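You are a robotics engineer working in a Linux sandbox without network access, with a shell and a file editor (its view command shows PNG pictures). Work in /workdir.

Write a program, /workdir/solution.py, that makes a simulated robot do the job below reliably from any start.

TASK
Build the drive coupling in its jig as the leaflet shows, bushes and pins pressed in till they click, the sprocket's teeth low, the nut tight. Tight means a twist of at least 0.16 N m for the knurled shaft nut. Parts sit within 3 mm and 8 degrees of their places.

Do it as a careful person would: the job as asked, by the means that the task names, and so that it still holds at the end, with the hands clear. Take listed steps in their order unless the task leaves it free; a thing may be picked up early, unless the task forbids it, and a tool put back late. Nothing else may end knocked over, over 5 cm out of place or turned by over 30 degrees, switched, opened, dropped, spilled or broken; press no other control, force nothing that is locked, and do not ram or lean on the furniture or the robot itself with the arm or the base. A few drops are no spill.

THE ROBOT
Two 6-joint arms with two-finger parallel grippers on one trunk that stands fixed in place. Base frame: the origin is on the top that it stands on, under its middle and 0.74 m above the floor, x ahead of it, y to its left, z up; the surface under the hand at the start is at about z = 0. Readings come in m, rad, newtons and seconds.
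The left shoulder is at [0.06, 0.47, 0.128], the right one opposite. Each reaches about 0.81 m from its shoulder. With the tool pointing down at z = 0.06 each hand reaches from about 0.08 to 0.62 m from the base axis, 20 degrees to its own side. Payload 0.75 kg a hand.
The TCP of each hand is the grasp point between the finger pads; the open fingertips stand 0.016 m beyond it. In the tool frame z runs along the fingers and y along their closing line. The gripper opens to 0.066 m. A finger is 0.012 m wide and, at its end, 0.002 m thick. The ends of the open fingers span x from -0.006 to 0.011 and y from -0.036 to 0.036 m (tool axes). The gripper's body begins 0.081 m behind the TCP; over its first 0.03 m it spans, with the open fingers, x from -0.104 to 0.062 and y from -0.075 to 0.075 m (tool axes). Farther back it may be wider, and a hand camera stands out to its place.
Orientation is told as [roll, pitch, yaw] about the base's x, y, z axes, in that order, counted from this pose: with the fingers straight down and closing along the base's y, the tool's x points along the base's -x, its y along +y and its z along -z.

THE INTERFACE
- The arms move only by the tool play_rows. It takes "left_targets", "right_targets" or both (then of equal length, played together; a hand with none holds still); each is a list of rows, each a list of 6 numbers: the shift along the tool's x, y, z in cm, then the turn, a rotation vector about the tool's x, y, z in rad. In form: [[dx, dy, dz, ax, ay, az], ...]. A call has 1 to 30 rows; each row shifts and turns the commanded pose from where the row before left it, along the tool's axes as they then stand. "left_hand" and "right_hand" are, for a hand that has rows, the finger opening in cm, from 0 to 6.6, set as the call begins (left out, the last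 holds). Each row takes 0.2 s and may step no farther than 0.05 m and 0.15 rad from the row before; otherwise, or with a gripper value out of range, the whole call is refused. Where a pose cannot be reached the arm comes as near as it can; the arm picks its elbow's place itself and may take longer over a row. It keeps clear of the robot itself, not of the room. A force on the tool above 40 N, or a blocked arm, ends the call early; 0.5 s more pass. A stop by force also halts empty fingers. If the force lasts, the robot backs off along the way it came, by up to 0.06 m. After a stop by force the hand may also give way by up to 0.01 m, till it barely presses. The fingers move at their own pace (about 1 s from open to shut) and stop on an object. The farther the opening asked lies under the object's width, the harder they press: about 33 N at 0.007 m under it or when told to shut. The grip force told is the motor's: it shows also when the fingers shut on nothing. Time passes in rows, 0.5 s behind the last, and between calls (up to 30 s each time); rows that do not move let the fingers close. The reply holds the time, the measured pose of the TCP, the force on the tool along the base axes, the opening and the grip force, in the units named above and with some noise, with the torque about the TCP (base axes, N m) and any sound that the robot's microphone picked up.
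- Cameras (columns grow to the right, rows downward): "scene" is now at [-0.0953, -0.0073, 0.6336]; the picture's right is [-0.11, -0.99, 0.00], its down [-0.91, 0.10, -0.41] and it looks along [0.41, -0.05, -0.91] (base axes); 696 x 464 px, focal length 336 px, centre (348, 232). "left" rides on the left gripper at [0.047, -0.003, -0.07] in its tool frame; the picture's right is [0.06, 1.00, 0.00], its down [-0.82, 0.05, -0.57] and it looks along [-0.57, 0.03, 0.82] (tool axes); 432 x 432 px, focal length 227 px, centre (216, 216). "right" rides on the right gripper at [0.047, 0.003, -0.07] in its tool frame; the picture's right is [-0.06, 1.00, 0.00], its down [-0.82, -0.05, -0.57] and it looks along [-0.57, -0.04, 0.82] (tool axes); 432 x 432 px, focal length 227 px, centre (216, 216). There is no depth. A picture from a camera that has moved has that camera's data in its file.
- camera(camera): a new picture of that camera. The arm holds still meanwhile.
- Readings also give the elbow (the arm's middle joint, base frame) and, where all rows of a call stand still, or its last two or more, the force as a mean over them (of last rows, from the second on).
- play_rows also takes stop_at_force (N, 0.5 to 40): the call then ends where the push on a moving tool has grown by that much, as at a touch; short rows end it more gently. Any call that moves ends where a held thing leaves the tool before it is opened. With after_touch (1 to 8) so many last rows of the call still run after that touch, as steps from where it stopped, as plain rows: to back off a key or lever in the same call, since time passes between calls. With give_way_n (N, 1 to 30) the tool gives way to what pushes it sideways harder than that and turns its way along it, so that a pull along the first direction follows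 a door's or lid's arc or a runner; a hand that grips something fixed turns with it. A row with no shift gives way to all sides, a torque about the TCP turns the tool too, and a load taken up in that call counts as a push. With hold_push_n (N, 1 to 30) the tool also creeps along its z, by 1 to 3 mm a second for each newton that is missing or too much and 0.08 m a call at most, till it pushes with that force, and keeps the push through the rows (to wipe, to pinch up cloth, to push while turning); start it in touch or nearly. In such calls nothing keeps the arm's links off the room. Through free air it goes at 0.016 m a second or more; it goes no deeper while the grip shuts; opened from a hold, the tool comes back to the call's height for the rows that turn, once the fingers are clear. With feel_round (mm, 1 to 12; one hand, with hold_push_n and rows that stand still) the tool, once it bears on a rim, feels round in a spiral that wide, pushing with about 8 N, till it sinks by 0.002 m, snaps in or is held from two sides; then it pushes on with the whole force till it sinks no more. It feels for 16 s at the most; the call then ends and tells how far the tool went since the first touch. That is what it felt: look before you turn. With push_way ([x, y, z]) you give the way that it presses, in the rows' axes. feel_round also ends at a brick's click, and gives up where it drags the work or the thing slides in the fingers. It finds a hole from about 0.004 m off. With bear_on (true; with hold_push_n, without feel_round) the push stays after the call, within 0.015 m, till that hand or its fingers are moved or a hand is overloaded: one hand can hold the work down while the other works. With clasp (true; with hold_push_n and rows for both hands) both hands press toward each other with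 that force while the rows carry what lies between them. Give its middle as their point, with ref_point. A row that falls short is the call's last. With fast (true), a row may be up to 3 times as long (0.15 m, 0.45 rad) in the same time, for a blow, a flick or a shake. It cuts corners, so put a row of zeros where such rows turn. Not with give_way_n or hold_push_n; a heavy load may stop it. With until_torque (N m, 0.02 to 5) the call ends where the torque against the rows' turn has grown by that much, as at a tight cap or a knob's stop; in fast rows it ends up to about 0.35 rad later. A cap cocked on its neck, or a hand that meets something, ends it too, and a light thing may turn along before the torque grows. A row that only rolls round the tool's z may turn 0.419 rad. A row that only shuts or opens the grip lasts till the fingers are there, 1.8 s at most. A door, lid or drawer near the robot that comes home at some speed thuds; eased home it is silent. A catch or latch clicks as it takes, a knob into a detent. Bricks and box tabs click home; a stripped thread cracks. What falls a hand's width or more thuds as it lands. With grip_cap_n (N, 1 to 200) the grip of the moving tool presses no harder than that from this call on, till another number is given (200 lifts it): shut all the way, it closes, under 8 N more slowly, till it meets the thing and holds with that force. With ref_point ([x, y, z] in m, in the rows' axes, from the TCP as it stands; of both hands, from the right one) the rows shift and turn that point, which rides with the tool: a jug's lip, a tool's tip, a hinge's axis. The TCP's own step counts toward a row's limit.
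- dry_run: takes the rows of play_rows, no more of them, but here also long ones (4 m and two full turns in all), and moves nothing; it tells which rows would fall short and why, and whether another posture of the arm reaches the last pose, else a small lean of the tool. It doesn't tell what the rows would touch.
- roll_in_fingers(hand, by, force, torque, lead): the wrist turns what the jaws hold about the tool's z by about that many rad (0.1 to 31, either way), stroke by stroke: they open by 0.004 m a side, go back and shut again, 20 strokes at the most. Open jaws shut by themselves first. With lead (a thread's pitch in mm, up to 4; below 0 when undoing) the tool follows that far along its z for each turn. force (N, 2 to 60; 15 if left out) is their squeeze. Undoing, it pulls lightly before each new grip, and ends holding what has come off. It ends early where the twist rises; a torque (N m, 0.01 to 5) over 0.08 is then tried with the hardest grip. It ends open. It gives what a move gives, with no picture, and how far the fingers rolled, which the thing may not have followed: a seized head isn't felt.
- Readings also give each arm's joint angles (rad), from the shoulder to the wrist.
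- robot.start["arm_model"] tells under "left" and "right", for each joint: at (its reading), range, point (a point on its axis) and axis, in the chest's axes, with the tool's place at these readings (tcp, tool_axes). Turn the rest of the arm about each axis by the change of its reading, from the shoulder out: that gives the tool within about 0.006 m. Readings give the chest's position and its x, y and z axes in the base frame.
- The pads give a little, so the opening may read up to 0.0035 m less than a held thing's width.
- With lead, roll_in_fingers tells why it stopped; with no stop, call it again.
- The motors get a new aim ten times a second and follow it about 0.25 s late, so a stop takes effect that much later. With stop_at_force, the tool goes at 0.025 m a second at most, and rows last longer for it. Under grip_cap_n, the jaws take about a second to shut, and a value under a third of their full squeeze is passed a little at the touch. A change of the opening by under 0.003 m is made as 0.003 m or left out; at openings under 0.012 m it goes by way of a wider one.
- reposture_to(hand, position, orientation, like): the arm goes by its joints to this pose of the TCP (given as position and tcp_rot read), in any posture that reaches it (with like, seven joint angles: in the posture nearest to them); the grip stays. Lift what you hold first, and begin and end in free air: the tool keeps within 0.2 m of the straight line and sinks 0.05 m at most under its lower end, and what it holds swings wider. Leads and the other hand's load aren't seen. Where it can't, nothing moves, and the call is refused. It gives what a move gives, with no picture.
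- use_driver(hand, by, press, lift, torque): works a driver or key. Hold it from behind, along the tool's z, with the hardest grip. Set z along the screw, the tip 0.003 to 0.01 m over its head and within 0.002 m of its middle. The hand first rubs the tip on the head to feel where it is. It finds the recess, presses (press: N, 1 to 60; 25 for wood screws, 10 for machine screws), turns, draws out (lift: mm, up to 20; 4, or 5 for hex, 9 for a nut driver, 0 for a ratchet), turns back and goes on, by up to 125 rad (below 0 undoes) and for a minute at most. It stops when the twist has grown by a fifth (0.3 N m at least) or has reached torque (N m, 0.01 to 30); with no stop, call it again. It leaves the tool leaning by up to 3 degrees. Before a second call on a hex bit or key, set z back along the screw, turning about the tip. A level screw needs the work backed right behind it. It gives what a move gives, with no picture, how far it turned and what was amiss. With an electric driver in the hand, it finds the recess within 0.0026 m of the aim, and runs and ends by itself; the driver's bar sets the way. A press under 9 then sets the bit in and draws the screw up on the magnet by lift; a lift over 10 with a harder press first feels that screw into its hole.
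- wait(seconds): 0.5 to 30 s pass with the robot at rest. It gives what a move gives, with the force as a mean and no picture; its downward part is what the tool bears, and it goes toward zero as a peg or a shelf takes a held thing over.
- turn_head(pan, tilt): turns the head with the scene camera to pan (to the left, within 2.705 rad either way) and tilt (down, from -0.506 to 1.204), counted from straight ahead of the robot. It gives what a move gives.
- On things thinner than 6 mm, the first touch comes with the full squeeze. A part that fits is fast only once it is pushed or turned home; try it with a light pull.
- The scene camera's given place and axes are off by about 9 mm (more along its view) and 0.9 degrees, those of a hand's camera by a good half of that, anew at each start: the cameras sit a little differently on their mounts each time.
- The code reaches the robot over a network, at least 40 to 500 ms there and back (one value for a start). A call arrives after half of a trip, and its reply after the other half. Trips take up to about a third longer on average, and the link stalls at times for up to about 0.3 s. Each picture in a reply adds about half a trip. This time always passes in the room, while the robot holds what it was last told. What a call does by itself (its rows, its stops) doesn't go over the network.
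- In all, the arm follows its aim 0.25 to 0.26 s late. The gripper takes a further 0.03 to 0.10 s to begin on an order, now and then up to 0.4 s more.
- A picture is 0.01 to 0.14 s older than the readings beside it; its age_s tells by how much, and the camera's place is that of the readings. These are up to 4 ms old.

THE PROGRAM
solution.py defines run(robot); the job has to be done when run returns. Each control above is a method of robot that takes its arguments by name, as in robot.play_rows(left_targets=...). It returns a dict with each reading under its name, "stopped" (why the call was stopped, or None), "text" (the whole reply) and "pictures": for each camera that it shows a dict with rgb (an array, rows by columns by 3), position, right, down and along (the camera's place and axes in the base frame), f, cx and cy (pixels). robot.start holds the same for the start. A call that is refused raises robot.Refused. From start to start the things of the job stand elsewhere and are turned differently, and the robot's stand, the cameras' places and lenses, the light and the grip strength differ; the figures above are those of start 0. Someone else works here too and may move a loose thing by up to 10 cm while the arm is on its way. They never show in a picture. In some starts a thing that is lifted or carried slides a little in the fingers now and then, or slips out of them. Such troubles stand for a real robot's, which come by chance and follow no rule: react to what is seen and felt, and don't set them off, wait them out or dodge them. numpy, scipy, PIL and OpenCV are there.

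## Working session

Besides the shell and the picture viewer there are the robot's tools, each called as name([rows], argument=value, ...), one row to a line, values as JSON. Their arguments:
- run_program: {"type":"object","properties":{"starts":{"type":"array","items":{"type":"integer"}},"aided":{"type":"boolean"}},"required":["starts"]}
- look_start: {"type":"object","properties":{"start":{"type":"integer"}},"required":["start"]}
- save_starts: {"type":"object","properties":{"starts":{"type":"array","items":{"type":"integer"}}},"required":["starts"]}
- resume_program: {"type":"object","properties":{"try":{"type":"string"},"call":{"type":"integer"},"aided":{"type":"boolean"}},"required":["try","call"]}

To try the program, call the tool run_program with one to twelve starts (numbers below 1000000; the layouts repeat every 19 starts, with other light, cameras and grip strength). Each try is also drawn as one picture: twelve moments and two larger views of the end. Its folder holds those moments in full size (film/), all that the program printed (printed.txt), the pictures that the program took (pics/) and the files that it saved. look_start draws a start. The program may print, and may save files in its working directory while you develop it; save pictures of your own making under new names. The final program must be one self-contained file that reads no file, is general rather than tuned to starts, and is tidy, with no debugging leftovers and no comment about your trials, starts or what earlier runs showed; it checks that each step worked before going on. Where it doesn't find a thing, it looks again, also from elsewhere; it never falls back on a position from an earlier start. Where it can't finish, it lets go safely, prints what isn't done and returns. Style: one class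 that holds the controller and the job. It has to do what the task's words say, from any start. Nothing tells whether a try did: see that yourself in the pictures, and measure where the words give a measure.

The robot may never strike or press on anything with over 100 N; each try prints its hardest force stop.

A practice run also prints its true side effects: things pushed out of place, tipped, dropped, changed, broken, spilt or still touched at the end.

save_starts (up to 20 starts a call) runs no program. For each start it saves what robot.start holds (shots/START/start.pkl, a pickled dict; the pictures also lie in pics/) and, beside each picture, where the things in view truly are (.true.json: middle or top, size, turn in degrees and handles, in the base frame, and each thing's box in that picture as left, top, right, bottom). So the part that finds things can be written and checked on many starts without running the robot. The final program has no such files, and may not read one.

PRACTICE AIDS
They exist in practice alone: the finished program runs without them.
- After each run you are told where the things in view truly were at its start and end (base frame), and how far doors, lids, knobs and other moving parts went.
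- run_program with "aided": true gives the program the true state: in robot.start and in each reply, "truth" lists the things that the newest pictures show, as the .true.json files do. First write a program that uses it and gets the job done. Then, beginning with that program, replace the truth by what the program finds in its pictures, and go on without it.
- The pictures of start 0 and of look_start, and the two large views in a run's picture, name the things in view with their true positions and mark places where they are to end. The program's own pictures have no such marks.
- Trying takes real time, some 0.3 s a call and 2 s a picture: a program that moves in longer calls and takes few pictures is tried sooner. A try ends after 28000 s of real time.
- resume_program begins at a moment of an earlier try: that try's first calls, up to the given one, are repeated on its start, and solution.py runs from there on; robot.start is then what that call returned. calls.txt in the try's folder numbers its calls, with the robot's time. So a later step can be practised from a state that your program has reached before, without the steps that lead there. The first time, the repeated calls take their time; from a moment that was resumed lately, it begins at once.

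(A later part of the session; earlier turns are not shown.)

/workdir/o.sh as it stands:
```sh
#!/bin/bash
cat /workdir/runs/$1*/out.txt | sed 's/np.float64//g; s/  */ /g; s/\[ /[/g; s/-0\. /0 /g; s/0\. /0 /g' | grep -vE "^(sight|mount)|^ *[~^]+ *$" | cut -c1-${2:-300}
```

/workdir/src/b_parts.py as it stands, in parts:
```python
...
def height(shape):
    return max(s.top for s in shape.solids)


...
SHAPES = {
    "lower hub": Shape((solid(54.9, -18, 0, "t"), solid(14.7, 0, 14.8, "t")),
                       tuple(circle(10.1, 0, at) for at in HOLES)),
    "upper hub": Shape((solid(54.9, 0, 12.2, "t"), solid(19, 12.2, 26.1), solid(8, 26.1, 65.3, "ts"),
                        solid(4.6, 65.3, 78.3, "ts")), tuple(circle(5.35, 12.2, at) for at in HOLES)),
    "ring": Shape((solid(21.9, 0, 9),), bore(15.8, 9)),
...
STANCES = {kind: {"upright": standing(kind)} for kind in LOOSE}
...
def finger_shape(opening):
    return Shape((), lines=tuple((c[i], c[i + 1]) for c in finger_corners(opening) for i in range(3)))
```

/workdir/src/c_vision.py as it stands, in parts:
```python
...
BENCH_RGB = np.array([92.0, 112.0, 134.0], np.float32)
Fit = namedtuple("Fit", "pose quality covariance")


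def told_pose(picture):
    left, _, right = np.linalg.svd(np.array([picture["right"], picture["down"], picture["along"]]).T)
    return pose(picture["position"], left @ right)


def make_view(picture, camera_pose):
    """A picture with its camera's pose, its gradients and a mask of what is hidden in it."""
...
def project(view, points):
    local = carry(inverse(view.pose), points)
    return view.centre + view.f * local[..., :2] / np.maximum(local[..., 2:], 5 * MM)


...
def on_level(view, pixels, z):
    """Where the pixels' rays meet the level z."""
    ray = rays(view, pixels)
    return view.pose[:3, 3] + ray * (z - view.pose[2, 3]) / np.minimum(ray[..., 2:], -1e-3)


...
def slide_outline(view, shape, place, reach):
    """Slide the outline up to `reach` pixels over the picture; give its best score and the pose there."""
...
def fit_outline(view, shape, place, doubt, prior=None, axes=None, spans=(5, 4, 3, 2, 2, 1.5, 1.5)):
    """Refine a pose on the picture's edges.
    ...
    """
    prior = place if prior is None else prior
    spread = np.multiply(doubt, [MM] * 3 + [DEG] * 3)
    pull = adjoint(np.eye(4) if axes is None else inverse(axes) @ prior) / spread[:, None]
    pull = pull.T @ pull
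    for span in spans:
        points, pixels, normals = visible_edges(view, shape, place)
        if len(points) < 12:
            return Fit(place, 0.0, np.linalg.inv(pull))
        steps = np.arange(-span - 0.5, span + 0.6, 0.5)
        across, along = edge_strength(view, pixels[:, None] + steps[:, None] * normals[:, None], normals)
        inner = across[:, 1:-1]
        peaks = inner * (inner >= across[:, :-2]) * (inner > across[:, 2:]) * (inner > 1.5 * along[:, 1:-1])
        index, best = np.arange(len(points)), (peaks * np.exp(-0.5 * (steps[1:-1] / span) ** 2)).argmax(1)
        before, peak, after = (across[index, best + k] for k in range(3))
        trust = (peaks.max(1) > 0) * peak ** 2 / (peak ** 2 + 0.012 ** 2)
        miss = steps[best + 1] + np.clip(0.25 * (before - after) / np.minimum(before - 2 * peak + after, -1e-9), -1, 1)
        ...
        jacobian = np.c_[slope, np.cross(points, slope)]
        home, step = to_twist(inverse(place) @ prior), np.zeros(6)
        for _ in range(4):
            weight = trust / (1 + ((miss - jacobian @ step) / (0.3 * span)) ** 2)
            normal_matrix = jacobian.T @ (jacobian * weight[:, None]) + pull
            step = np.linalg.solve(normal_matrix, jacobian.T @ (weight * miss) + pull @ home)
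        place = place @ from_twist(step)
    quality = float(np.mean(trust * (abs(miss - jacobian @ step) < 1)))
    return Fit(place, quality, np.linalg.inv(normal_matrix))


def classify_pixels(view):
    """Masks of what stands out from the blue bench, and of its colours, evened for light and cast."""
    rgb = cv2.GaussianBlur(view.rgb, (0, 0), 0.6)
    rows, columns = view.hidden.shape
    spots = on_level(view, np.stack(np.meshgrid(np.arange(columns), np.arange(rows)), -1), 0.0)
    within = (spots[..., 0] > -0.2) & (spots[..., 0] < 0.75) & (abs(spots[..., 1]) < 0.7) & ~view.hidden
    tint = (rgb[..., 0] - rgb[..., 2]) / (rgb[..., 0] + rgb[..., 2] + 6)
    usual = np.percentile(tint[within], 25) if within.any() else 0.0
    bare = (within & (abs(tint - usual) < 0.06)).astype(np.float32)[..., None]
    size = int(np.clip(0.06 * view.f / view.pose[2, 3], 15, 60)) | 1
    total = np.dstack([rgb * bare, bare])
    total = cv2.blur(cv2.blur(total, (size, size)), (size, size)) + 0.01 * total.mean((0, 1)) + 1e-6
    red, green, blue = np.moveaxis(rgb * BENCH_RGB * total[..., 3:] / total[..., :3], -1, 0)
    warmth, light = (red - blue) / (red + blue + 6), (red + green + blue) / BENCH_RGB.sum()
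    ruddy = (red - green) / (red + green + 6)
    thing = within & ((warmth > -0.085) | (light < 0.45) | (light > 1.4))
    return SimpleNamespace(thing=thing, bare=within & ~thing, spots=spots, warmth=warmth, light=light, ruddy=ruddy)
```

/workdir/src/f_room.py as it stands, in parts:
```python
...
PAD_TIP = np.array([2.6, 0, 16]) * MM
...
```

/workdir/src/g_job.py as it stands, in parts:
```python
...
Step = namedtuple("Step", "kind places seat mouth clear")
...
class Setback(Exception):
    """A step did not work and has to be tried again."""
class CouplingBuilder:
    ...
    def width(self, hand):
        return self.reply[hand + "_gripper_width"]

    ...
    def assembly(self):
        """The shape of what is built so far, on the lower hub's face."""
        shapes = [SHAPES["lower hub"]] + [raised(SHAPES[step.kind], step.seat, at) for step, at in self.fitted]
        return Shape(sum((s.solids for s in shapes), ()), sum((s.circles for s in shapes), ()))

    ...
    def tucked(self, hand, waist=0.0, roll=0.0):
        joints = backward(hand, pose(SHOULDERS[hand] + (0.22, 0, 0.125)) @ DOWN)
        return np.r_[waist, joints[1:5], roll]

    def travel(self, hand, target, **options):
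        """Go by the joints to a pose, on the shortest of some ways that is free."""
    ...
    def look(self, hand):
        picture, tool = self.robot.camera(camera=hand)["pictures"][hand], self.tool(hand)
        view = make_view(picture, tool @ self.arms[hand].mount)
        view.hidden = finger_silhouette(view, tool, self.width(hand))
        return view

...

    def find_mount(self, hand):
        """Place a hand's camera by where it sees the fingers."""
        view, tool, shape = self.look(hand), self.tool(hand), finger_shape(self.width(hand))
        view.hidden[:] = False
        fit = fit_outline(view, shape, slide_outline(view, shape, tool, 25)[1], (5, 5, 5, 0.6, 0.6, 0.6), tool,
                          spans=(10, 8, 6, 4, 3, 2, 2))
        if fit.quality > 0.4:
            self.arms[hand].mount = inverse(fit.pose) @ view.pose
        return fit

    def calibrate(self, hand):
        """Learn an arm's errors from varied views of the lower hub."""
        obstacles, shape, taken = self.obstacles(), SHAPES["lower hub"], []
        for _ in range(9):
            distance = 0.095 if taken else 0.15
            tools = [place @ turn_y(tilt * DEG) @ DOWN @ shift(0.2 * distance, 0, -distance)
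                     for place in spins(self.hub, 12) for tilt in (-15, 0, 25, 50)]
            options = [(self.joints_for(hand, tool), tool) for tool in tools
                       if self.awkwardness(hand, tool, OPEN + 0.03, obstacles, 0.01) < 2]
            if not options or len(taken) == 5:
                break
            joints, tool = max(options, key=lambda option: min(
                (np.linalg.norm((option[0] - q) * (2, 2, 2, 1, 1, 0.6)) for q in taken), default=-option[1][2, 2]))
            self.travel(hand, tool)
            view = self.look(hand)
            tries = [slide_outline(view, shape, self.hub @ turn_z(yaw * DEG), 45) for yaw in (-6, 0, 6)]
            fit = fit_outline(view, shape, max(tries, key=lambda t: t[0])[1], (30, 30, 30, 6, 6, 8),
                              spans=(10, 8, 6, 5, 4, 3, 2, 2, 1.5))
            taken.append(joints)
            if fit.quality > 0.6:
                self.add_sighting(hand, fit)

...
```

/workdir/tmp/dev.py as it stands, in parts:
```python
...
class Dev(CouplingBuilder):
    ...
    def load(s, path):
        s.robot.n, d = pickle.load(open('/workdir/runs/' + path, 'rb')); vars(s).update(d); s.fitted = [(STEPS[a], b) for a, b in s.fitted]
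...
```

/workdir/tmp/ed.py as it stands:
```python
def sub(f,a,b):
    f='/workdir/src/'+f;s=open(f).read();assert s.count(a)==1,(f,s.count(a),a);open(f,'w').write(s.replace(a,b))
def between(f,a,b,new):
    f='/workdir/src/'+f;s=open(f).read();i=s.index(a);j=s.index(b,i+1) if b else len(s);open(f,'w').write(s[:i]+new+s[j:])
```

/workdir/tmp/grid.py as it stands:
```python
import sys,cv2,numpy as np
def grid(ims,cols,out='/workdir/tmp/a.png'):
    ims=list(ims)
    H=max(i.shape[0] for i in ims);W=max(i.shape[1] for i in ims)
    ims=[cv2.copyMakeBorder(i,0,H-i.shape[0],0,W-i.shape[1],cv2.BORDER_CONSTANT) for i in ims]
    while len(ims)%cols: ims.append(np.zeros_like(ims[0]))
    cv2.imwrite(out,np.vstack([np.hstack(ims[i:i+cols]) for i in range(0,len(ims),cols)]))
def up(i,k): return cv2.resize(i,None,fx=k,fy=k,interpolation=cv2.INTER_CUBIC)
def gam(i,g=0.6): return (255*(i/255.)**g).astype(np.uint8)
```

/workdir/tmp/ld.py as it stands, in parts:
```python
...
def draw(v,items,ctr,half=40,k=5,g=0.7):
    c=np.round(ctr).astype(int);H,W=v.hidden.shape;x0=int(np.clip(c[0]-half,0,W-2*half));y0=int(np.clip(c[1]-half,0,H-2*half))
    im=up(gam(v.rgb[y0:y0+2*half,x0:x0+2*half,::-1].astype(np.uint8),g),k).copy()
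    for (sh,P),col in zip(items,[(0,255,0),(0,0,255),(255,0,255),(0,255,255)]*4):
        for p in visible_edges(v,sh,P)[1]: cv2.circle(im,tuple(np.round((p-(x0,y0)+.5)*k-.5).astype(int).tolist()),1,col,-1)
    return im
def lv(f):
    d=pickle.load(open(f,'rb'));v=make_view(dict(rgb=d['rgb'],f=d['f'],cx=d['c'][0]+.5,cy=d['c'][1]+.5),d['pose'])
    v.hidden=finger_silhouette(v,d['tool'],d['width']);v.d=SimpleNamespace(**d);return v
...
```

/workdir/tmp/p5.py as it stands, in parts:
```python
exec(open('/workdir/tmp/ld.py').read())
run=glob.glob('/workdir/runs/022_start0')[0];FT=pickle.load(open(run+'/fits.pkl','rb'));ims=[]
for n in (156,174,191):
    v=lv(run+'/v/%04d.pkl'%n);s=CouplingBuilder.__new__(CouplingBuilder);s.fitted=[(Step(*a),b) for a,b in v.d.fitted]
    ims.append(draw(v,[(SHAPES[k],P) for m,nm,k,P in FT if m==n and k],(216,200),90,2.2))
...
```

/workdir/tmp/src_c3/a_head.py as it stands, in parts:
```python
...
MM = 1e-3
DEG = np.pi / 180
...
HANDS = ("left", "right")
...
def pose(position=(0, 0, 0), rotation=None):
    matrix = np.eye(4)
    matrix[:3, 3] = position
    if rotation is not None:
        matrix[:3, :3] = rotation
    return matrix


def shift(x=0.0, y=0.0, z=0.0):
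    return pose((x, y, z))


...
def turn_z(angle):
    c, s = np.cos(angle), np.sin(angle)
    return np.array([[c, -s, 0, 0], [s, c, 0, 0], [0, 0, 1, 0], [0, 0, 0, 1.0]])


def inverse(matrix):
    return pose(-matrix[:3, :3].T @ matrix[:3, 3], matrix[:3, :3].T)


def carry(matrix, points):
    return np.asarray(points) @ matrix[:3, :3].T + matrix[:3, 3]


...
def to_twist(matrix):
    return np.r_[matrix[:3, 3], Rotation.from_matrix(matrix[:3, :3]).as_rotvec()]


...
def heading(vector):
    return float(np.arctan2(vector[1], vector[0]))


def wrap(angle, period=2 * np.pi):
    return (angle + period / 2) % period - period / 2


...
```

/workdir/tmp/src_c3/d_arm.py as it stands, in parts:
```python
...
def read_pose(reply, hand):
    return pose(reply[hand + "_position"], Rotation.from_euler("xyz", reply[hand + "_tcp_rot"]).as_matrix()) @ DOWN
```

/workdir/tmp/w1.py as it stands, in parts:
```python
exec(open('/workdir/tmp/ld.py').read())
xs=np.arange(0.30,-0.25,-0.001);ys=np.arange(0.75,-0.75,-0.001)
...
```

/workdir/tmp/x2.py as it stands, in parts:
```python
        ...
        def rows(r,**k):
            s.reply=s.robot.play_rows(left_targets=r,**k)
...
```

```bash
cd /workdir && for r in runs/024_*; do echo $r $(ls $r/pics/*.png | wc -l) $(stat -c %y $r/v/* | sort | sed -n '1p;$p' | cut -c12-19) $(tail -1 $r/calls.txt); done; ./o.sh 024_start3 200 | head -12; ./o.sh 024_start2 250 | sed -n '/SEARCH/,/PUT BACK/p' | tail -14; python3 tmp/sum.py 024_start0,024_start5 130 | cut -c1-130 | head -90
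```

```text
runs/024_start0 319 19:17:24 19:47:56 1145 2018.1 s camera
runs/024_start2 107 19:17:27 19:38:22 664 1365.5 s camera
runs/024_start3 43 19:17:25 19:23:31 182 455.6 s play_rows
runs/024_start5 395 19:17:26 19:50:30 1147 2446.8 s camera
## ring left cost 1.2 lean 15 [0.11 0.19] ov 0.78 cpu 5.3
 measure 43 q 0.97 [3.8 2. 4.2 0.6]
 measure 45 q 0.98 [0 0.1 0.4 0 ]
 grip 52 0.0 24.4 tip z 6.3
the fingers missed the ring
## ring left cost 1.2 lean 15 [0.12 0.19] ov 0.77 cpu 5.3
 measure 59 q 0.97 [3. 1.4 4.1 0.5]
 measure 61 q 0.98 [-0.2 0.2 0.5 0 ]
 grip 67 0.0 25.3 tip z 6.4
the fingers missed the ring
## ring left cost 1.2 lean 15 [0.12 0.19] ov 0.77 cpu 5.2
 measure 74 q 0.97 [3.1 1.5 4.1 0.5]
 [246 play_rows] left hand out of reach, approached as far as the arm can: row 3 (row 3: the arm would meet the robot's body; short by 0.008 m and 0.0 rad)
 [248 play_rows] left hand out of reach, approached as far as the arm can: row 1 (row 1: the arm would meet the robot's body; short by 0.003 m and 0.0 rad)
 [250 play_rows] left hand out of reach, approached as far as the arm can: row 1 (row 1: the arm would meet the robot's body; short by 0.004 m and 0.0 rad)
 grip 262 0.0154 33.4 tip z 17.4
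 held 264 q 0.87 [-0.1 0.6 -0.3 0.1 -1.6 -0.5]
 held 267 q 0.80 [0.3 0.2 0.6 -0.1 1.7 -1.7]
 hub 267 q 0.80 [0.4 -0.4 0.2 0.1 0.4 -0.1]
 feel 285 18 (0.9 -0.7 4.3 F2) (-0.5 0.5 1.1 F0) (0.2 0.1 -1.9 F1) (0.2 -0.2 -3.9 F1) w 0.0225 lean 2.7
 sink 293 8 (2.9 2.2 15.6 F5) (1.9 3.0 15.5 F10) (1.9 2.8 15.5 F7) (1.9 2.5 15.5 F9) w 0.0225 lean 0.1
 held 296 q 0.88 [-5.5 0.2 -3.9 0.1 -17.3 0.3]
 hub 296 q 0.84 [0.8 -0.3 0.2 -0.1 0.3 -0.8]
 feel 314 18 (1.1 -0.4 7.9 F0) (0.5 -0.2 6.0 F2) (0.4 -0.0 4.6 F2) (0.2 0.2 3.3 F1) w 0.0225 lean 3.8
the hand is held up
 PUT BACK 315
===== 024_start0
## pin right cost 1.6 lean 22 [0.3 -0.29] ov 0.87 cpu 0.5
  held 334 q 0.81 [-1.3 1.7 -5.6 -0.2 -6.4 -2.2]
  sink 350 3 (0.5 2.9 31.6 F8) (0.2 2.4 31.4 F8) (0.2 2.4 31.3 F10) w 0.0155 lean 1.0
  held 353 q 0.80 [19.5 0.1 24.8 0 41.3 0 ]
  sink 367 5 (1.9 0.2 25.8 F7) (2.4 0.9 25.4 F10) (2.7 1.5 24.8 F9) (3.1 1.6 24.4 F10) w 0.0155 lean 0.8
  inspect 396 q 0.15 rise None [-0.3 0.7 18.7 -0.4 -0.5 0 ]
  press 414 7:(1 9.2 F3) 14:(6 -8.6 F0) 20:(5 -13.6 F22) 25:(4 -13.8 F32) 29:(4 -13.8 F38) 0:(0 -12.7 F-1) []
  inspect 415 q 0.17 rise None [0 0.5 1.1 0.2 0 0 ]
  press 432 7:(2 7.8 F1) 14:(4 -9.0 F3) 20:(4 -13.8 F18) 25:(4 -13.9 F31) 29:(4 -13.9 F37) 0:(0 -13.1 F3) []
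  inspect 433 q 0.15 rise None [-0.2 0.5 11.9 0 0.1 0 ]
  press 447 7:(2 5.5 F1) 14:(4 -10.9 F2) 20:(4 -13.8 F21) 25:(4 -13.9 F30) 29:(4 -13.9 F37) 0:(1 -12.9 F-0) []
  inspect 448 q 0.15 rise None [-0.2 0.3 34.2 0.3 0.6 0 ]
## pin right cost 1.0 lean 0 [0.38 -0.08] ov 0.84 ('put', ([0.
  measure 453 q 0.75 [-19.4 -9.6 -0.1 -54.2]
  the pin lies the other way
## pin right cost 0.9 lean 30 [0.11 0.12] ov 0.74 cpu 0.3
  sink 516 5 (0.2 -0.2 21.9 F4) (0.3 -0.2 21.9 F5) (0.4 -0.1 21.9 F7) (0.6 0.1 21.9 F9) w 0.0155 lean 0.6
  held 519 q 0.84 [-3.1 0.3 -3.2 -0.1 -6.9 -0.6]
  feel 533 14 (0.6 0.9 -1.6 F5) (0.4 1.8 -1.6 F5) (0.8 1.7 -1.7 F3) (1.0 1.6 -1.7 F5) w 0.0155 lean 0.3
  held 536 q 0.80 [2. 0.2 3.9 0 7.3 -0.6]
## pin left cost 0.9 lean 30 [0.11 -0.08] ov 0.75 cpu 0.2
  measure 600 FAIL [0.11 -0.08]
  the pin is not where it was
## pin left cost 0.9 lean 30 [0.11 -0.08] ov 0.75 cpu 6.6
  measure 611 FAIL [0.11 -0.08]
  the pin is not where it was
## pin right cost 0.9 lean 30 [0.11 0.08] ov 0.70 cpu 0.2
  SEARCH pin 696 744 []
  no pin is in sight and in reach
  SEARCH pin 746 794 []
  no pin is in sight and in reach
  SEARCH pin 796 844 []
  no pin is in sight and in reach
  SEARCH pin 846 894 []
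  no pin is in sight and in reach
  SEARCH pin 896 944 []
  no pin is in sight and in reach
  SEARCH pin 946 994 []
  no pin is in sight and in reach
  SEARCH pin 996 1044 []
  no pin is in sight and in reach
  SEARCH pin 1046 1094 []
  no pin is in sight and in reach
  SEARCH pin 1096 1144 []
  no pin is in sight and in reach
  Traceback (most recent call last):
  File "solution.py", line 1595, in run
  try: s.build()
  File "solution.py", line 1438, in build
  raise Setback(f"the {step.kind} is not fitted")
  <run_path>.Setback: the pin is not fitted
  last == 09 call 693
===== 024_start5
## bush left cost 0.1 lean 0 [0.13 0.33] ov 0.72 cpu 0.6
  held 195 q 0.48 [3.3 -0.1 -2.9 0 5. -0.1]
## bush right cost 0.1 lean 0 [0.22 0.03] ov 0.74 cpu 0.3
  held 244 q 0.45 [-1.2 -0.3 0.2 0.3 1.1 0.3]
## pin right cost 1.3 lean 30 [0.23 -0.13] ov 0.78 cpu 0.5
  held 328 q 0.79 [-0.8 0.2 -3.6 0 -3.1 -0.2]
## pin right cost 2.8 lean 30 [0.23 -0.33] ov 0.78 cpu 0.2
  measure 430 FAIL [0.23 -0.33]
  the pin is not where it was
## pin right cost 2.1 lean 22 [0.48 -0.34] ov 0.81 cpu 7.7
  held 453 q 0.75 [-0.5 -0.7 -3.7 0 -3.2 0.5]
  hub 495 q 0.85 [0.1 -2.8 -1.3 -0.4 0.1 -0.7]
## pin right cost 3.0 lean 30 [0.23 -0.33] ov 0.79 cpu 3.8
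  measure 501 FAIL [0.23 -0.33]
  the pin is not where it was
  SEARCH pin 506 554 []
  no pin is in sight and in reach
  SEARCH pin 556 604 []
  no pin is in sight and in reach
  SEARCH pin 606 654 []
  no pin is in sight and in reach
  SEARCH pin 656 704 []
  no pin is in sight and in reach
  SEARCH pin 706 753 []
  no pin is in sight and in reach
  SEARCH pin 755 803 []
  no pin is in sight and in reach
  SEARCH pin 805 851 []
  no pin is in sight and in reach
  SEARCH pin 853 900 []
  no pin is in sight and in reach
  SEARCH pin 902 949 []
  no pin is in sight and in reach
  SEARCH pin 951 998 []
  no pin is in sight and in reach
  SEARCH pin 1000 1047 []
```

```bash
cd /workdir && cat > tmp/sv.py <<'E'
# show saved views with their fits: half, then run:call ...
exec(open('/workdir/tmp/ld.py').read())
ims=[];half=int(sys.argv[1])
for a in sys.argv[2:]:
    if ':' in a:
        r,a=a.split(':');run=glob.glob('/workdir/runs/'+r.replace('.','_start'))[0];FT=pickle.load(open(run+'/fits.pkl','rb')) if glob.glob(run+'/fits.pkl') else []
    n=int(a);v=lv(run+'/v/%04d.pkl'%n);s=CouplingBuilder.__new__(CouplingBuilder);s.fitted=[(Step(*a),b) for a,b in v.d.fitted]
    it=[(SHAPES[k] if k else s.assembly(),P) for m,nm,k,P in FT if m==n]
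    im=draw(v,it,(216,205),half,160/half);cv2.putText(im,str(n),(4,14),0,.5,(0,255,255),1);ims.append(im)
grid(ims,min(4,len(ims)))
E
python3 tmp/sv.py 120 024.3:43 45 024.0:334 336 353 396 600 024.5:430 024.2:581 601 617 641; ./o.sh 024_start0 200 | sed -n '/measure 32/,/inspect 396/p'
```

```text
 measure 321 q 0.41 [-8. 3. 0 -1.1]
 measure 323 q 0.43 [-0.7 -0.3 0 0.5]
 grip 330 0.0155 32.8 tip z 3.4
 held 332 q 0.61 [-1.8 -1.2 1.1 0 -1.6 1.4]
 held 334 q 0.81 [-1.3 1.7 -5.6 -0.2 -6.4 -2.2]
 hub 334 q 0.87 [0.3 -1. -0.7 -0.1 -0.1 -0.4]
 feel 347 13 (1.2 1.7 -1.7 F5) (1.2 1.9 -1.7 F2) (1.3 1.4 -1.8 F4) (0.4 2.9 -2.5 F6) w 0.0155 lean 0.3
 sink 350 3 (0.5 2.9 31.6 F8) (0.2 2.4 31.4 F8) (0.2 2.4 31.3 F10) w 0.0155 lean 1.0
 held 353 q 0.80 [19.5 0.1 24.8 0 41.3 0 ]
 hub 353 q 0.82 [0.5 -0.5 0.1 -0.1 -0.3 -0.2]
 feel 362 9 (0.3 -1.2 3.8 F-0) (-0.1 0.0 2.4 F0) (-0.2 -0.2 1.5 F0) (1.0 -1.3 -3.3 F-0) w 0.0155 lean 0.8
 sink 367 5 (1.9 0.2 25.8 F7) (2.4 0.9 25.4 F10) (2.7 1.5 24.8 F9) (3.1 1.6 24.4 F10) w 0.0155 lean 0.8
 held 371 q 0.61 [-0.2 0.1 -0.1 0 0 0.4]
 hub 371 q 0.86 [0.5 -1.1 -0.6 -0.3 0.1 -0.3]
 feel 383 12 (-0.2 -0.3 3.1 F-2) (0.9 0.7 2.5 F2) (0.0 -0.2 0.5 F0) (-0.5 -0.3 -4.0 F-1) w 0.0155 lean 0.8
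 sink 392 9 (3.8 -2.1 9.5 F6) (4.2 -2.6 7.0 F7) (5.0 -2.9 3.8 F9) (6.4 -4.2 -0.3 F9) w 0.0155 lean 0.3
 hub 396 q 0.86 [-0.1 0.6 -0.4 -0.1 0.1 0.2]
 inspect 396 q 0.15 rise None [-0.3 0.7 18.7 -0.4 -0.5 0 ]Traceback (most recent call last):
  File "/workdir/tmp/sv.py", line 7, in <module>
    n=int(a);v=lv(run+'/v/%04d.pkl'%n);s=CouplingBuilder.__new__(CouplingBuilder);s.fitted=[(Step(*a),b) for a,b in v.d.fitted]
               ~~^^^^^^^^^^^^^^^^^^^^^
  File "<string>", line 14, in lv
FileNotFoundError: [Errno 2] No such file or directory: '/workdir/runs/024_start0/v/0336.pkl'
```

View /workdir/tmp/a.png

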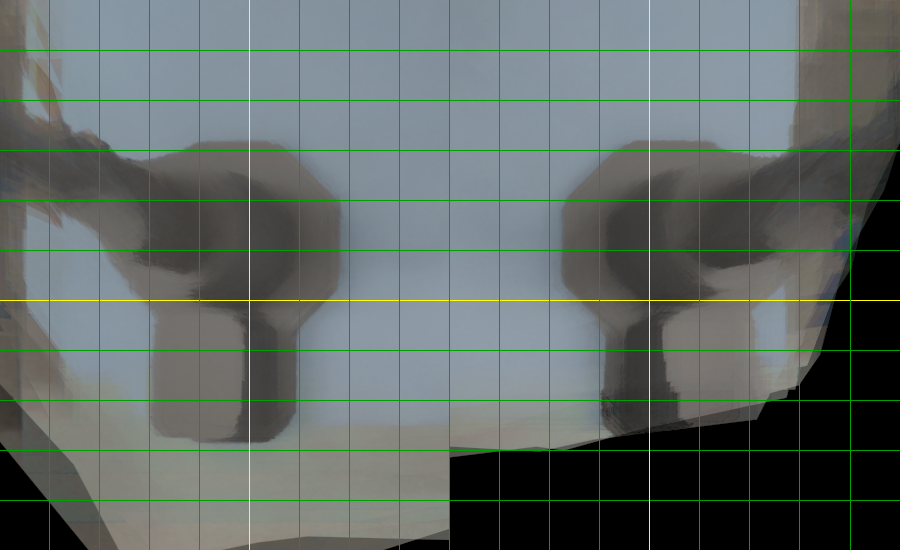

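```bash
cd /workdir && python3 tmp/sv.py 120 024.3:43 45 024.0:332 334 353 371 396 600 024.5:430 024.2:581 601 641
```

```text
(no output)
```

View /workdir/tmp/a.png

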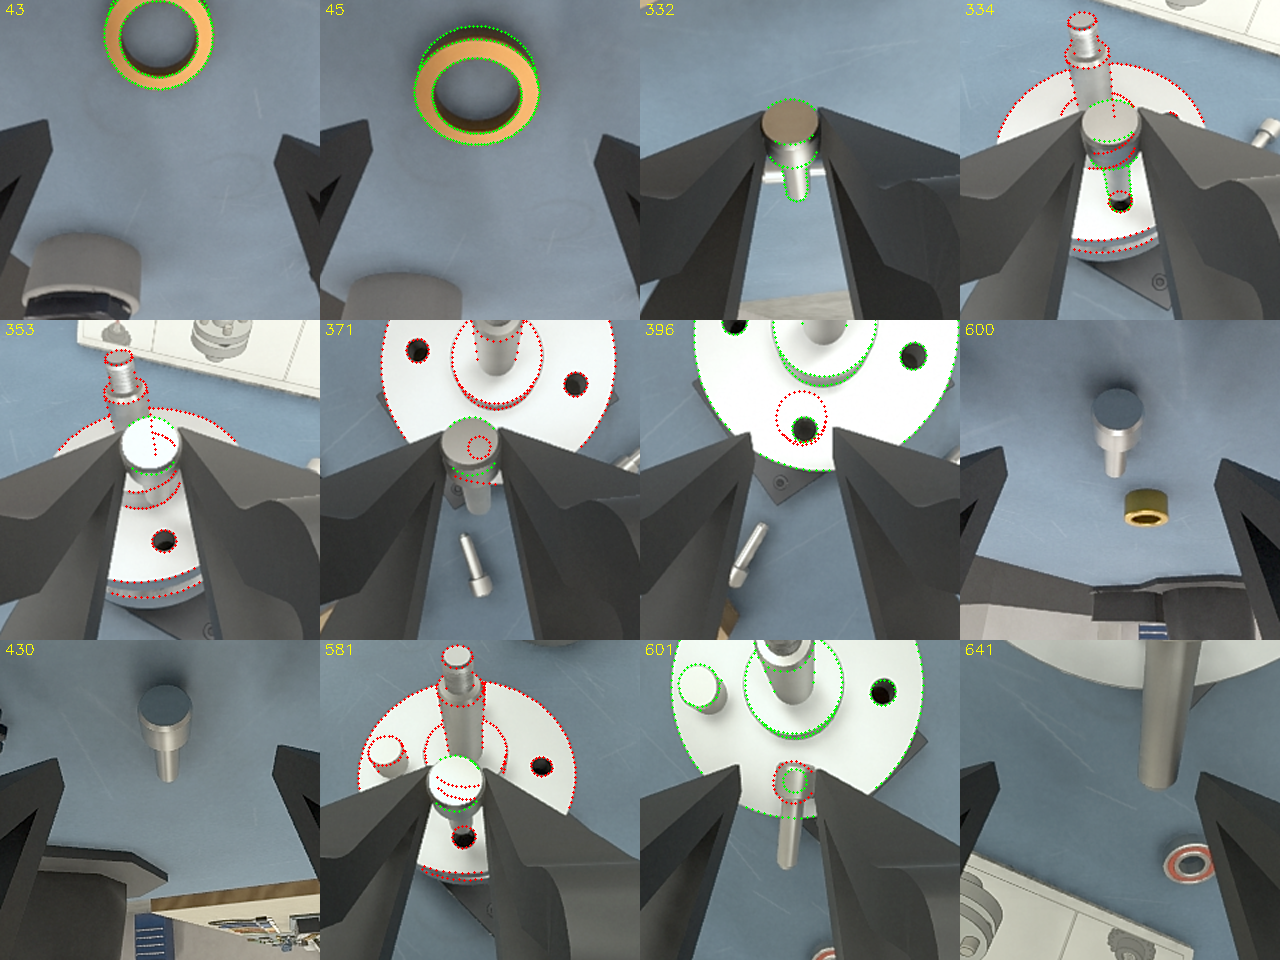

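```bash
cd /workdir && grep -E "^(mount|sight)" runs/024_start3/out.txt | sed 's/  */ /g'; grep -E "^mount" runs/024_start[025]/out.txt | sed 's/  */ /g'; cat > tmp/w2.py <<'E'
exec(open('/workdir/tmp/ld.py').read())
ims=[]
for r in ('024_start3','024_start0'):
  fs=sorted(glob.glob(f'runs/{r}/v/*'));seen=set()
  for f in fs:
    v=lv(f)
    if v.d.hand in seen: continue
    seen.add(v.d.hand);sh=finger_shape(v.d.width);v.hidden[:]=False
    fit=fit_outline(v,sh,slide_outline(v,sh,v.d.tool,25)[1],(5,5,5,.6,.6,.6),v.d.tool,spans=(10,8,6,4,3,2,2));print(r,v.d.hand,v.f,v.d.width,fit.quality,np.sqrt(np.diag(fit.covariance))*1e3)
    ims.append(draw(v,[(sh,fit.pose)],(216,216),216,1.45,.5)[250:])
grid(ims,2)
E
python3 tmp/w2.py
```

```text
mount 0.68 [ 3.9 1.59 -3.37 0.53 -0.67 1.14]
sight 11 left 0.9 [32.9 6.44 -0.3 3.85 -1.67 -2.3 ]
sight 14 left 0.91 [-11.49 1.82 1.74 -0.49 0.58 0.18]
sight 17 left 0.91 [-3.58 0.22 -2.65 2.14 0.08 1.39]
sight 20 left 0.98 [ 0.56 -1.8 1.23 1.4 -0.35 -0.43]
sight 23 left 0.93 [-2.67 -1.77 0.88 1.38 -0.15 0.82]
mount 0.64 [ 0.39 -2.88 1.95 0.92 0.61 -1.05]
sight 28 right 0.9 [-0.31 8.08 8.42 -0.16 0.36 5.27]
sight 31 right 0.9 [-10.21 4.56 0.01 -0.2 -0.3 1.58]
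sight 34 right 0.9 [ 5.43 -3.25 2.24 0.48 0.3 -0.48]
sight 37 right 0.87 [ 4.05 4.34 -0.21 -1.16 0.52 0.09]
sight 39 right 0.87 [ 0.78 0.42 -0.19 0.05 0.14 0.08]
runs/024_start0/out.txt:mount 0.98 [ 1.62 -3.53 1.73 -0.42 0.35 0.07]
runs/024_start0/out.txt:mount 0.97 [ 0.58 2.62 2.57 0.46 0.13 -0.06]
runs/024_start2/out.txt:mount 0.97 [ 8.25 -0.41 -4.09 0.11 -0.37 0.38]
runs/024_start2/out.txt:mount 0.98 [ 0.33 4.39 5.14 -0.42 0.13 0.1 ]
runs/024_start5/out.txt:mount 0.98 [ 2.26 3.91 1.05 0.74 0.11 -0.46]
runs/024_start5/out.txt:mount 1.0 [-1.17 2.76 2.98 0.13 -0.07 0.08]
024_start3 left 227.2 0.0659 0.6844733893002483 [0.11 0.11 0.28 6.64 5.66 3.83]
024_start3 right 227.2 0.0659 0.6431037070700396 [0.2  0.2  0.52 6.31 5.51 4.42]
024_start0 left 227.2 0.066 0.9843869383031842 [0.06 0.11 0.16 4.76 4.25 3.44]
024_start0 right 227.2 0.066 0.972198304217085 [0.06 0.09 0.17 4.5  4.12 2.59]
```

View /workdir/tmp/a.png

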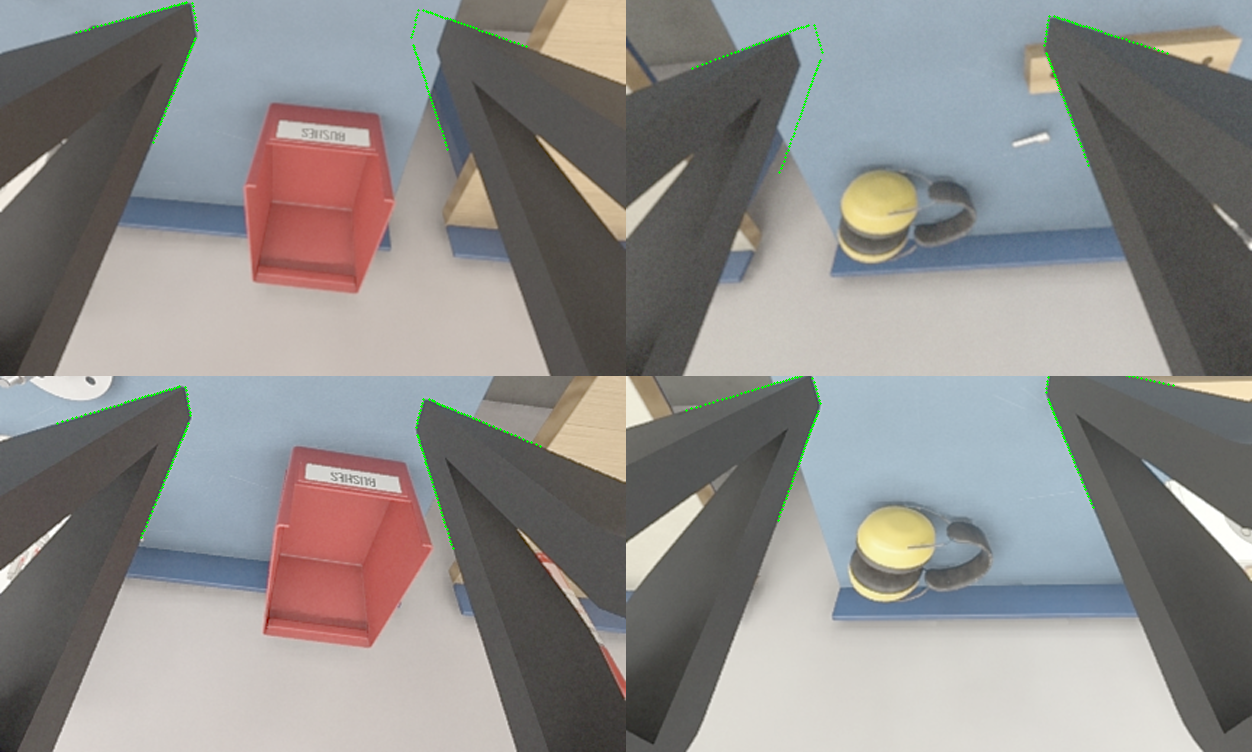

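```bash
cd /workdir && for r in 024_start0 024_start2 024_start5; do echo $r; ./o.sh $r 400 | awk '/^## /{k=$2} (k=="bush") && /feel|sink/' | sed 's/^ //; s/([^)]*) //; s/w 0.0//' | paste - - | cut -c1-220; done; for r in 024_start0 024_start2 024_start5; do ./o.sh $r 400 | grep -E "press|TRUE|inspect"| awk '/inspect/{printf "%s/%s ", $4,$6} /press/{printf "[%s %s] ", $(NF-4) $(NF-3) , $NF} /TRUE/{print $4,$5}'; done
```

```text
024_start0
feel 105 8 (0.5 -0.8 3.9 F2) (0.5 0.4 0.7 F0) (0.4 -0.3 -2.5 F2) 154 lean 0.3	sink 111 6 (0.5 -0.2 1.8 F12) (0.5 -0.3 1.8 F15) (0.5 -0.2 1.8 F15) 223 lean 0.3
feel 155 7 (1.2 -1.3 3.6 F3) (0.4 0.2 1.6 F0) (0.4 -0.1 -2.2 F0) 226 lean 0.5	sink 161 6 (-0.2 0.1 0.7 F6) (-0.0 -0.1 0.7 F8) (-0.1 -0.3 0.8 F5) 226 lean 0.4
feel 206 10 (0.3 -1.0 2.9 F3) (0.4 -0.1 1.1 F2) (-1.3 0.3 -4.2 F1) 154 lean 0.4	sink 211 5 (-0.3 -0.1 3.2 F9) (-0.1 0.0 3.0 F14) (0.0 0.0 2.9 F13) 226 lean 0.6
feel 259 12 (1.0 -0.4 2.3 F2) (0.0 0.8 2.1 F-1) (-0.0 -0.3 -4.3 F4) 226 lean 0.4	sink 264 5 (-0.1 -0.4 0.8 F1) (0.0 -0.5 0.7 F0) (-0.0 -0.7 0.8 F2) 226 lean 0.4
024_start2
feel 106 9 (-0.5 -0.4 3.9 F2) (0.1 0.1 0.4 F1) (0.0 -1.0 -2.7 F3) 156 lean 0.3	sink 112 6 (0.2 -0.5 1.1 F12) (0.2 -0.6 1.1 F12) (0.3 -0.5 1.0 F12) 228 lean 0.4
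feel 158 8 (-0.6 0.1 2.2 F1) (-0.0 0.1 1.1 F1) (0.8 -0.2 -3.4 F1) 228 lean 0.4	sink 163 5 (0.1 -0.5 1.9 F12) (0.1 -0.7 1.8 F17) (0.2 -0.6 1.8 F20) 228 lean 0.4
feel 211 9 (-0.9 0.7 2.2 F0) (0.3 1.3 0.7 F-1) (-0.1 0.1 -3.6 F1) 228 lean 0.2	sink 214 3 (-0.5 0.1 3.8 F4) (-0.7 -0.1 -0.1 F6) 228 lean 0.2
feel 285 18 (-0.5 0.5 1.1 F0) (0.2 0.1 -1.9 F1) (0.2 -0.2 -3.9 F1) 225 lean 2.7	sink 293 8 (1.9 3.0 15.5 F10) (1.9 2.8 15.5 F7) (1.9 2.5 15.5 F9) 225 lean 0.1
feel 314 18 (0.5 -0.2 6.0 F2) (0.4 -0.0 4.6 F2) (0.2 0.2 3.3 F1) 225 lean 3.8	feel 348 8 (0.2 0.2 3.0 F1) (-0.0 -0.3 0.9 F2) (-0.2 0.4 -5.4 F1) 225 lean 0.6
sink 353 5 (-0.0 -0.1 3.0 F12) (0.1 0.0 3.0 F18) (-0.0 0.0 2.9 F21) 225 lean 0.3	
024_start5
feel 95 10 (-0.1 1.0 3.1 F-0) (-0.4 1.1 0.7 F-1) (-0.2 0.4 -2.3 F1) 155 lean 0.4	sink 101 6 (0.5 -0.4 1.2 F10) (0.4 -0.3 1.2 F6) (0.4 -0.6 1.2 F3) 224 lean 0.2
feel 155 12 (-0.0 0.7 1.1 F0) (-0.1 0.8 -1.9 F-0) (-0.8 0.3 -5.5 F-1) 155 lean 0.6	sink 160 5 (-0.3 -0.2 1.7 F6) (0.0 -0.4 1.8 F6) (-0.0 -0.3 1.8 F2) 224 lean 0.4
feel 203 8 (-0.1 0.7 2.5 F-0) (-0.4 -0.2 0.4 F-0) (0.5 0.3 -2.8 F1) 224 lean 0.3	sink 208 5 (0.5 -0.6 2.6 F9) (0.6 -0.8 2.6 F13) (0.5 -0.8 2.6 F5) 224 lean 0.4
feel 254 8 (-0.7 -0.5 0.9 F-1) (1.0 0.7 -1.6 F1) (-1.1 0.3 -4.8 F-1) 228 lean 0.4	sink 260 6 (-0.3 0.5 1.1 F6) (-0.1 0.3 0.8 F12) (0.0 0.4 0.7 F11) 228 lean 0.3
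0.84/-0.4 0.063] 0
0.95/0.7 [F21)0:(1 ['snap']] 0.92/-0.2 0.054] 0
0.96/0.2 [F16)0:(2 ['snap']] 0.92/-0.4 0.054] 0
0.95/0.8 [F24)0:(0 ['snap']] 0.94/0.6 0.054] 0
0.93/0.0 [F21)0:(1 ['snap']] 0.93/-1.0 0.054] 0
0.85/-0.2 0.106] 0
0.15/None [F38)0:(0 []] 0.17/None [F37)0:(0 []] 0.15/None [F37)0:(1 []] 0.15/None 0.007] 84
0.87/0.6 [F21)0:(1 ['snap']] 0.81/-1.0 0.069] 0
0.92/1.1 [F16)0:(1 ['snap']] 0.74/-0.1 0.069] 0
0.83/-0.1 0.063] 0
0.94/1.5 [F25)0:(1 ['snap']] 0.93/-0.7 0.054] 0
0.92/1.0 [F28)0:(1 ['snap']] 0.94/-0.8 0.054] 0
0.96/0.4 [F26)0:(0 ['snap']] 0.93/-0.6 0.054] 0
0.96/1.2 [F26)0:(1 ['snap']] 0.91/-0.3 0.054] 0
0.88/-1.3 0.106] 0
0.74/0.7 [F16)0:(1 ['snap']] 0.82/0.5 0.069] 0
0.79/5.2 [F17)0:(1 ['snap']] 0.71/1.2 0.069] 0
0.42/5.4 [F33)0:(1 []] 0.49/-0.3 0.82/-0.6 0.063] 0
0.89/-0.4 [F20)0:(1 ['snap']] 0.91/-0.9 0.054] 0
0.93/-0.6 [F22)0:(1 ['snap']] 0.91/-1.4 0.054] 0
0.89/0.2 [F24)0:(1 ['snap']] 0.93/-0.3 0.054] 0
0.93/0.9 [F20)0:(2 ['snap']] 0.95/-0.1 0.054] 0
0.87/-0.7 0.106] 0
0.97/3.7 [F11)0:(1 ['snap']] 0.75/-0.6 0.069] 0
0.90/4.0 [F17)0:(1 ['snap']] 0.76/-1.3 0.069] 0
0.84/0.5 [F21)0:(0 ['snap']] 0.64/-1.0 0.069] 0awk: cmd. line:1: (FILENAME=- FNR=32) fatal: attempt to access field -1
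```

```bash
cd /workdir && cat > tmp/w3.py <<'E'
exec(open('/workdir/tmp/ld.py').read())
import time
def mount(view,tool,shape):
    fits=[]
    for back in np.arange(-15,16,3)*MM:
        start=pose(back*view.pose[:3,2])@tool
        fits.append(fit_outline(view,shape,slide_outline(view,shape,start,30)[1],(6,6,6,.6,.6,.6),tool,spans=(6,4,3,2,2)))
    return max(fits,key=lambda f:f.quality)
Q=[];D=[];t=time.time()
for n in range(38):
    s=pickle.load(open(f'shots/{n}/start.pkl','rb'))
    for h in HANDS:
        v=make_view(s['pictures'][h],told_pose(s['pictures'][h]));T=read_pose(s,h);f=mount(v,T,finger_shape(s[h+'_gripper_width']));Q.append(f.quality);D.append(to_twist(inverse(T)@f.pose)[:3]*1e3)
print(np.sort(Q)[:12],np.abs(D).max(0),np.std(D,0),(time.time()-t)/76)
for h in HANDS:
    v=next(v for v in map(lv,sorted(glob.glob('runs/024_start3/v/*'))) if v.d.hand==h);v.hidden[:]=False;f=mount(v,v.d.tool,finger_shape(v.d.width));print(f.quality,to_twist(inverse(v.d.tool)@f.pose)*1e3)
E
python3 tmp/w3.py
```

```text
[0.89 0.89 0.91 0.92 0.93 0.93 0.93 0.93 0.93 0.94 0.94 0.94] [10.13  7.43 17.29] [4.01 3.19 6.06] 0.1842492285527681
0.9152193724803098 [ 2.36  0.68 -7.73 -1.87  0.72  6.8 ]
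0.9191058390465956 [  1.25  -4.03 -12.82   6.94  -7.94  -3.5 ]
```

```bash
cd /workdir && cat > tmp/e1.py <<'E'
exec(open('/workdir/tmp/ed.py').read())
sub('c_vision.py','''Fit = namedtuple("Fit", "pose quality covariance")
''','''
# `quality` is the share of an outline that lies on edges; `evidence` also grows with its length.
Fit = namedtuple("Fit", "pose quality evidence covariance")
''')
sub('c_vision.py','Fit(place, 0.0, np','Fit(place, 0.0, 0.0, np')
sub('c_vision.py','Fit(place, quality, np','Fit(place, quality, (quality - 0.3) * len(points), np')
sub('c_vision.py','''def classify_pixels''','''def best_fit(fits):
    return max(fits, key=lambda fit: fit.evidence, default=None)


def fit_resting(view, shape, start, reach, yaws=(0,), doubt=(10, 10, 1.5, 0.4, 0.4, 10)):
    """Fit a shape that rests as at `start`, but may lie some pixels off and be turned by so many degrees."""
    middle = carry(start, (0, 0, height(shape) / 2))
    tries = []
    for yaw in yaws:
        turned = pose(middle) @ turn_z(yaw * DEG) @ pose(-middle) @ start
        score, slid = slide_outline(view, shape, turned, reach)
        spot = on_level(view, project(view, carry(slid, (0, 0, height(shape) / 2))), middle[2])
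        tries.append((score, pose(spot - middle) @ turned))
    tries.sort(key=lambda pair: -pair[0])
    return best_fit(fit_outline(view, shape, place, doubt, axes=pose(place[:3, 3])) for _, place in tries[:3])


def classify_pixels''')
between('g_job.py','    def find_mount','    def calibrate','''    def find_mount(self, hand):
        """Place a hand's camera by where it sees the fingers, against another background if need be."""
        shape = finger_shape(self.width(hand))
        for waist in (0, 0.3, 0.6, 0.9):
            self.travel(hand, self.tool(hand, self.tucked(hand, waist)))
            view, tool = self.look(hand), self.tool(hand)
            view.hidden[:] = False
            starts = [slide_outline(view, shape, pose(back * MM * view.pose[:3, 2]) @ tool, 36)[1]
                      for back in range(-24, 25, 3)]
            fit = max((fit_outline(view, shape, start, (6, 6, 6, 0.6, 0.6, 0.6), tool, spans=(6, 4, 3, 2, 2))
                       for start in starts), key=lambda fit: fit.quality)
            if fit.quality > 0.85 - 0.2 * waist:
                self.arms[hand].mount = inverse(fit.pose) @ view.pose
                return
        raise Setback(f"the {hand} camera does not show the fingers clearly")

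''')
E
python3 tmp/e1.py; cat > tmp/w4.py <<'E'
exec(open('/workdir/tmp/ld.py').read())
import time
rng=np.random.default_rng(0);sh=SHAPES['pin'];ims=[];rows=[]
def pin(view,start):
    fit=fit_resting(view,sh,start,30,range(-16,17,4),(3,3,.3,.1,.1,3))
    level=pose(fit.pose[:3,3])@turn_z(heading(fit.pose[:3,2]))
    return best_fit(fit_outline(view,sh,level@shift(x=a*MM)@inverse(level)@fit.pose,(10,.5,.2,.1,.1,1),fit.pose,level,spans=(3,2,2,1.5)) for a in np.arange(-9,10,1.5)),fit
for run in sorted(glob.glob('runs/02[24]_*')):
    FT=pickle.load(open(run+'/fits.pkl','rb'));items=[(m,P) for m,nm,k,P in FT if nm=='measure' and k=='pin']
    fails=[int(l.split()[1]) for l in open(run+'/out.txt') if 'FAIL' in l]
    for m,P in items+[(m,None) for m in fails]:
        v=lv(run+'/v/%04d.pkl'%m)
        if v.d.tag!='pin': continue
        tip=carry(v.d.tool,PAD_TIP);t=min((t for t in v.d.truth if 'drive pin' in t['name']),key=lambda t:np.hypot(*(t['centre']-tip)[:2]))
        if t['centre'][2]>.02: continue
        if P is None:
            P=shift(*t['centre'][:2])@turn_z(heading(-v.d.tool[:3,2]))@STANCES['pin']['lying']
        mid=carry(P,(0,0,.02335));R=[]
        for i in range(3):
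            st=shift(*(mid[:2]+rng.uniform(-.008,.008,2)))@turn_z(heading(P[:3,2])+rng.uniform(-.17,.17))@STANCES['pin']['lying']
            f,f0=pin(v,st);lvl=pose(mid)@turn_z(heading(P[:3,2]));R.append([*carry(inverse(lvl),carry(f.pose,(0,0,.02335)))[:2]*1e3,wrap(heading(f.pose[:3,2])-heading(P[:3,2]))/DEG,f.quality])
        R=np.array(R);rows.append(R)
        if np.abs(R[:,:2]).max()>1.5:
            print(run[5:],m,R.round(1)[:,:3].tolist(),R[:,3].round(2));im=draw(v,[(sh,f.pose),(sh,P)],project(v,mid),50,2.1);cv2.putText(im,str(m),(4,14),0,.5,(0,255,255),1);ims.append(im)
R=np.array(rows);print(len(R),np.percentile(R[...,3],[0,5,50]));grid(ims[:24],6)
E
time python3 tmp/w4.py
```

```text
022_start0 389 [[-0.2, -1.8, 4.2], [0.1, -2.0, 3.0], [-0.2, 0.1, -2.4]] [0.54 0.61 0.53]
022_start0 391 [[-0.5, -1.8, 5.5], [-0.5, -1.8, 5.6], [-0.5, -1.8, 5.6]] [0.52 0.51 0.51]
022_start0 412 [[1.5, -0.2, -1.1], [1.4, -0.2, -1.1], [1.5, -0.2, -1.1]] [0.65 0.66 0.65]
024_start0 323 [[0.0, -0.6, 1.8], [-0.0, -1.7, 4.6], [-0.0, -1.6, 4.5]] [0.54 0.5  0.48]
024_start0 609 [[0.0, 1.7, -3.5], [-0.4, -0.3, 2.1], [0.0, 1.9, -4.1]] [0.48 0.51 0.52]
024_start0 640 [[0.2, 0.3, -0.4], [1.7, 3.7, -7.6], [0.7, 0.5, 0.3]] [0.41 0.4  0.41]
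024_start0 600 [[-2.5, -2.0, 1.7], [-2.5, -2.0, 1.8], [-2.6, -2.0, 1.9]] [0.58 0.6  0.6 ]
024_start2 414 [[1.9, -0.1, -1.7], [1.9, -0.1, -1.7], [2.0, -0.1, -1.6]] [0.5  0.5  0.52]
024_start2 474 [[2.1, -0.1, -0.2], [2.1, -0.0, -0.1], [2.1, -0.1, -0.3]] [0.51 0.5  0.49]
024_start2 531 [[-0.0, -0.8, -0.6], [-0.1, -0.8, -0.4], [0.5, 2.0, -1.7]] [0.46 0.45 0.4 ]
024_start5 428 [[-0.0, 0.3, -0.6], [0.2, 1.7, -6.2], [-0.0, 0.3, -0.6]] [0.53 0.49 0.52]
49 [0.37 0.41 0.55]
real	0m23.360s
user	0m23.679s
sys	0m1.414s
```

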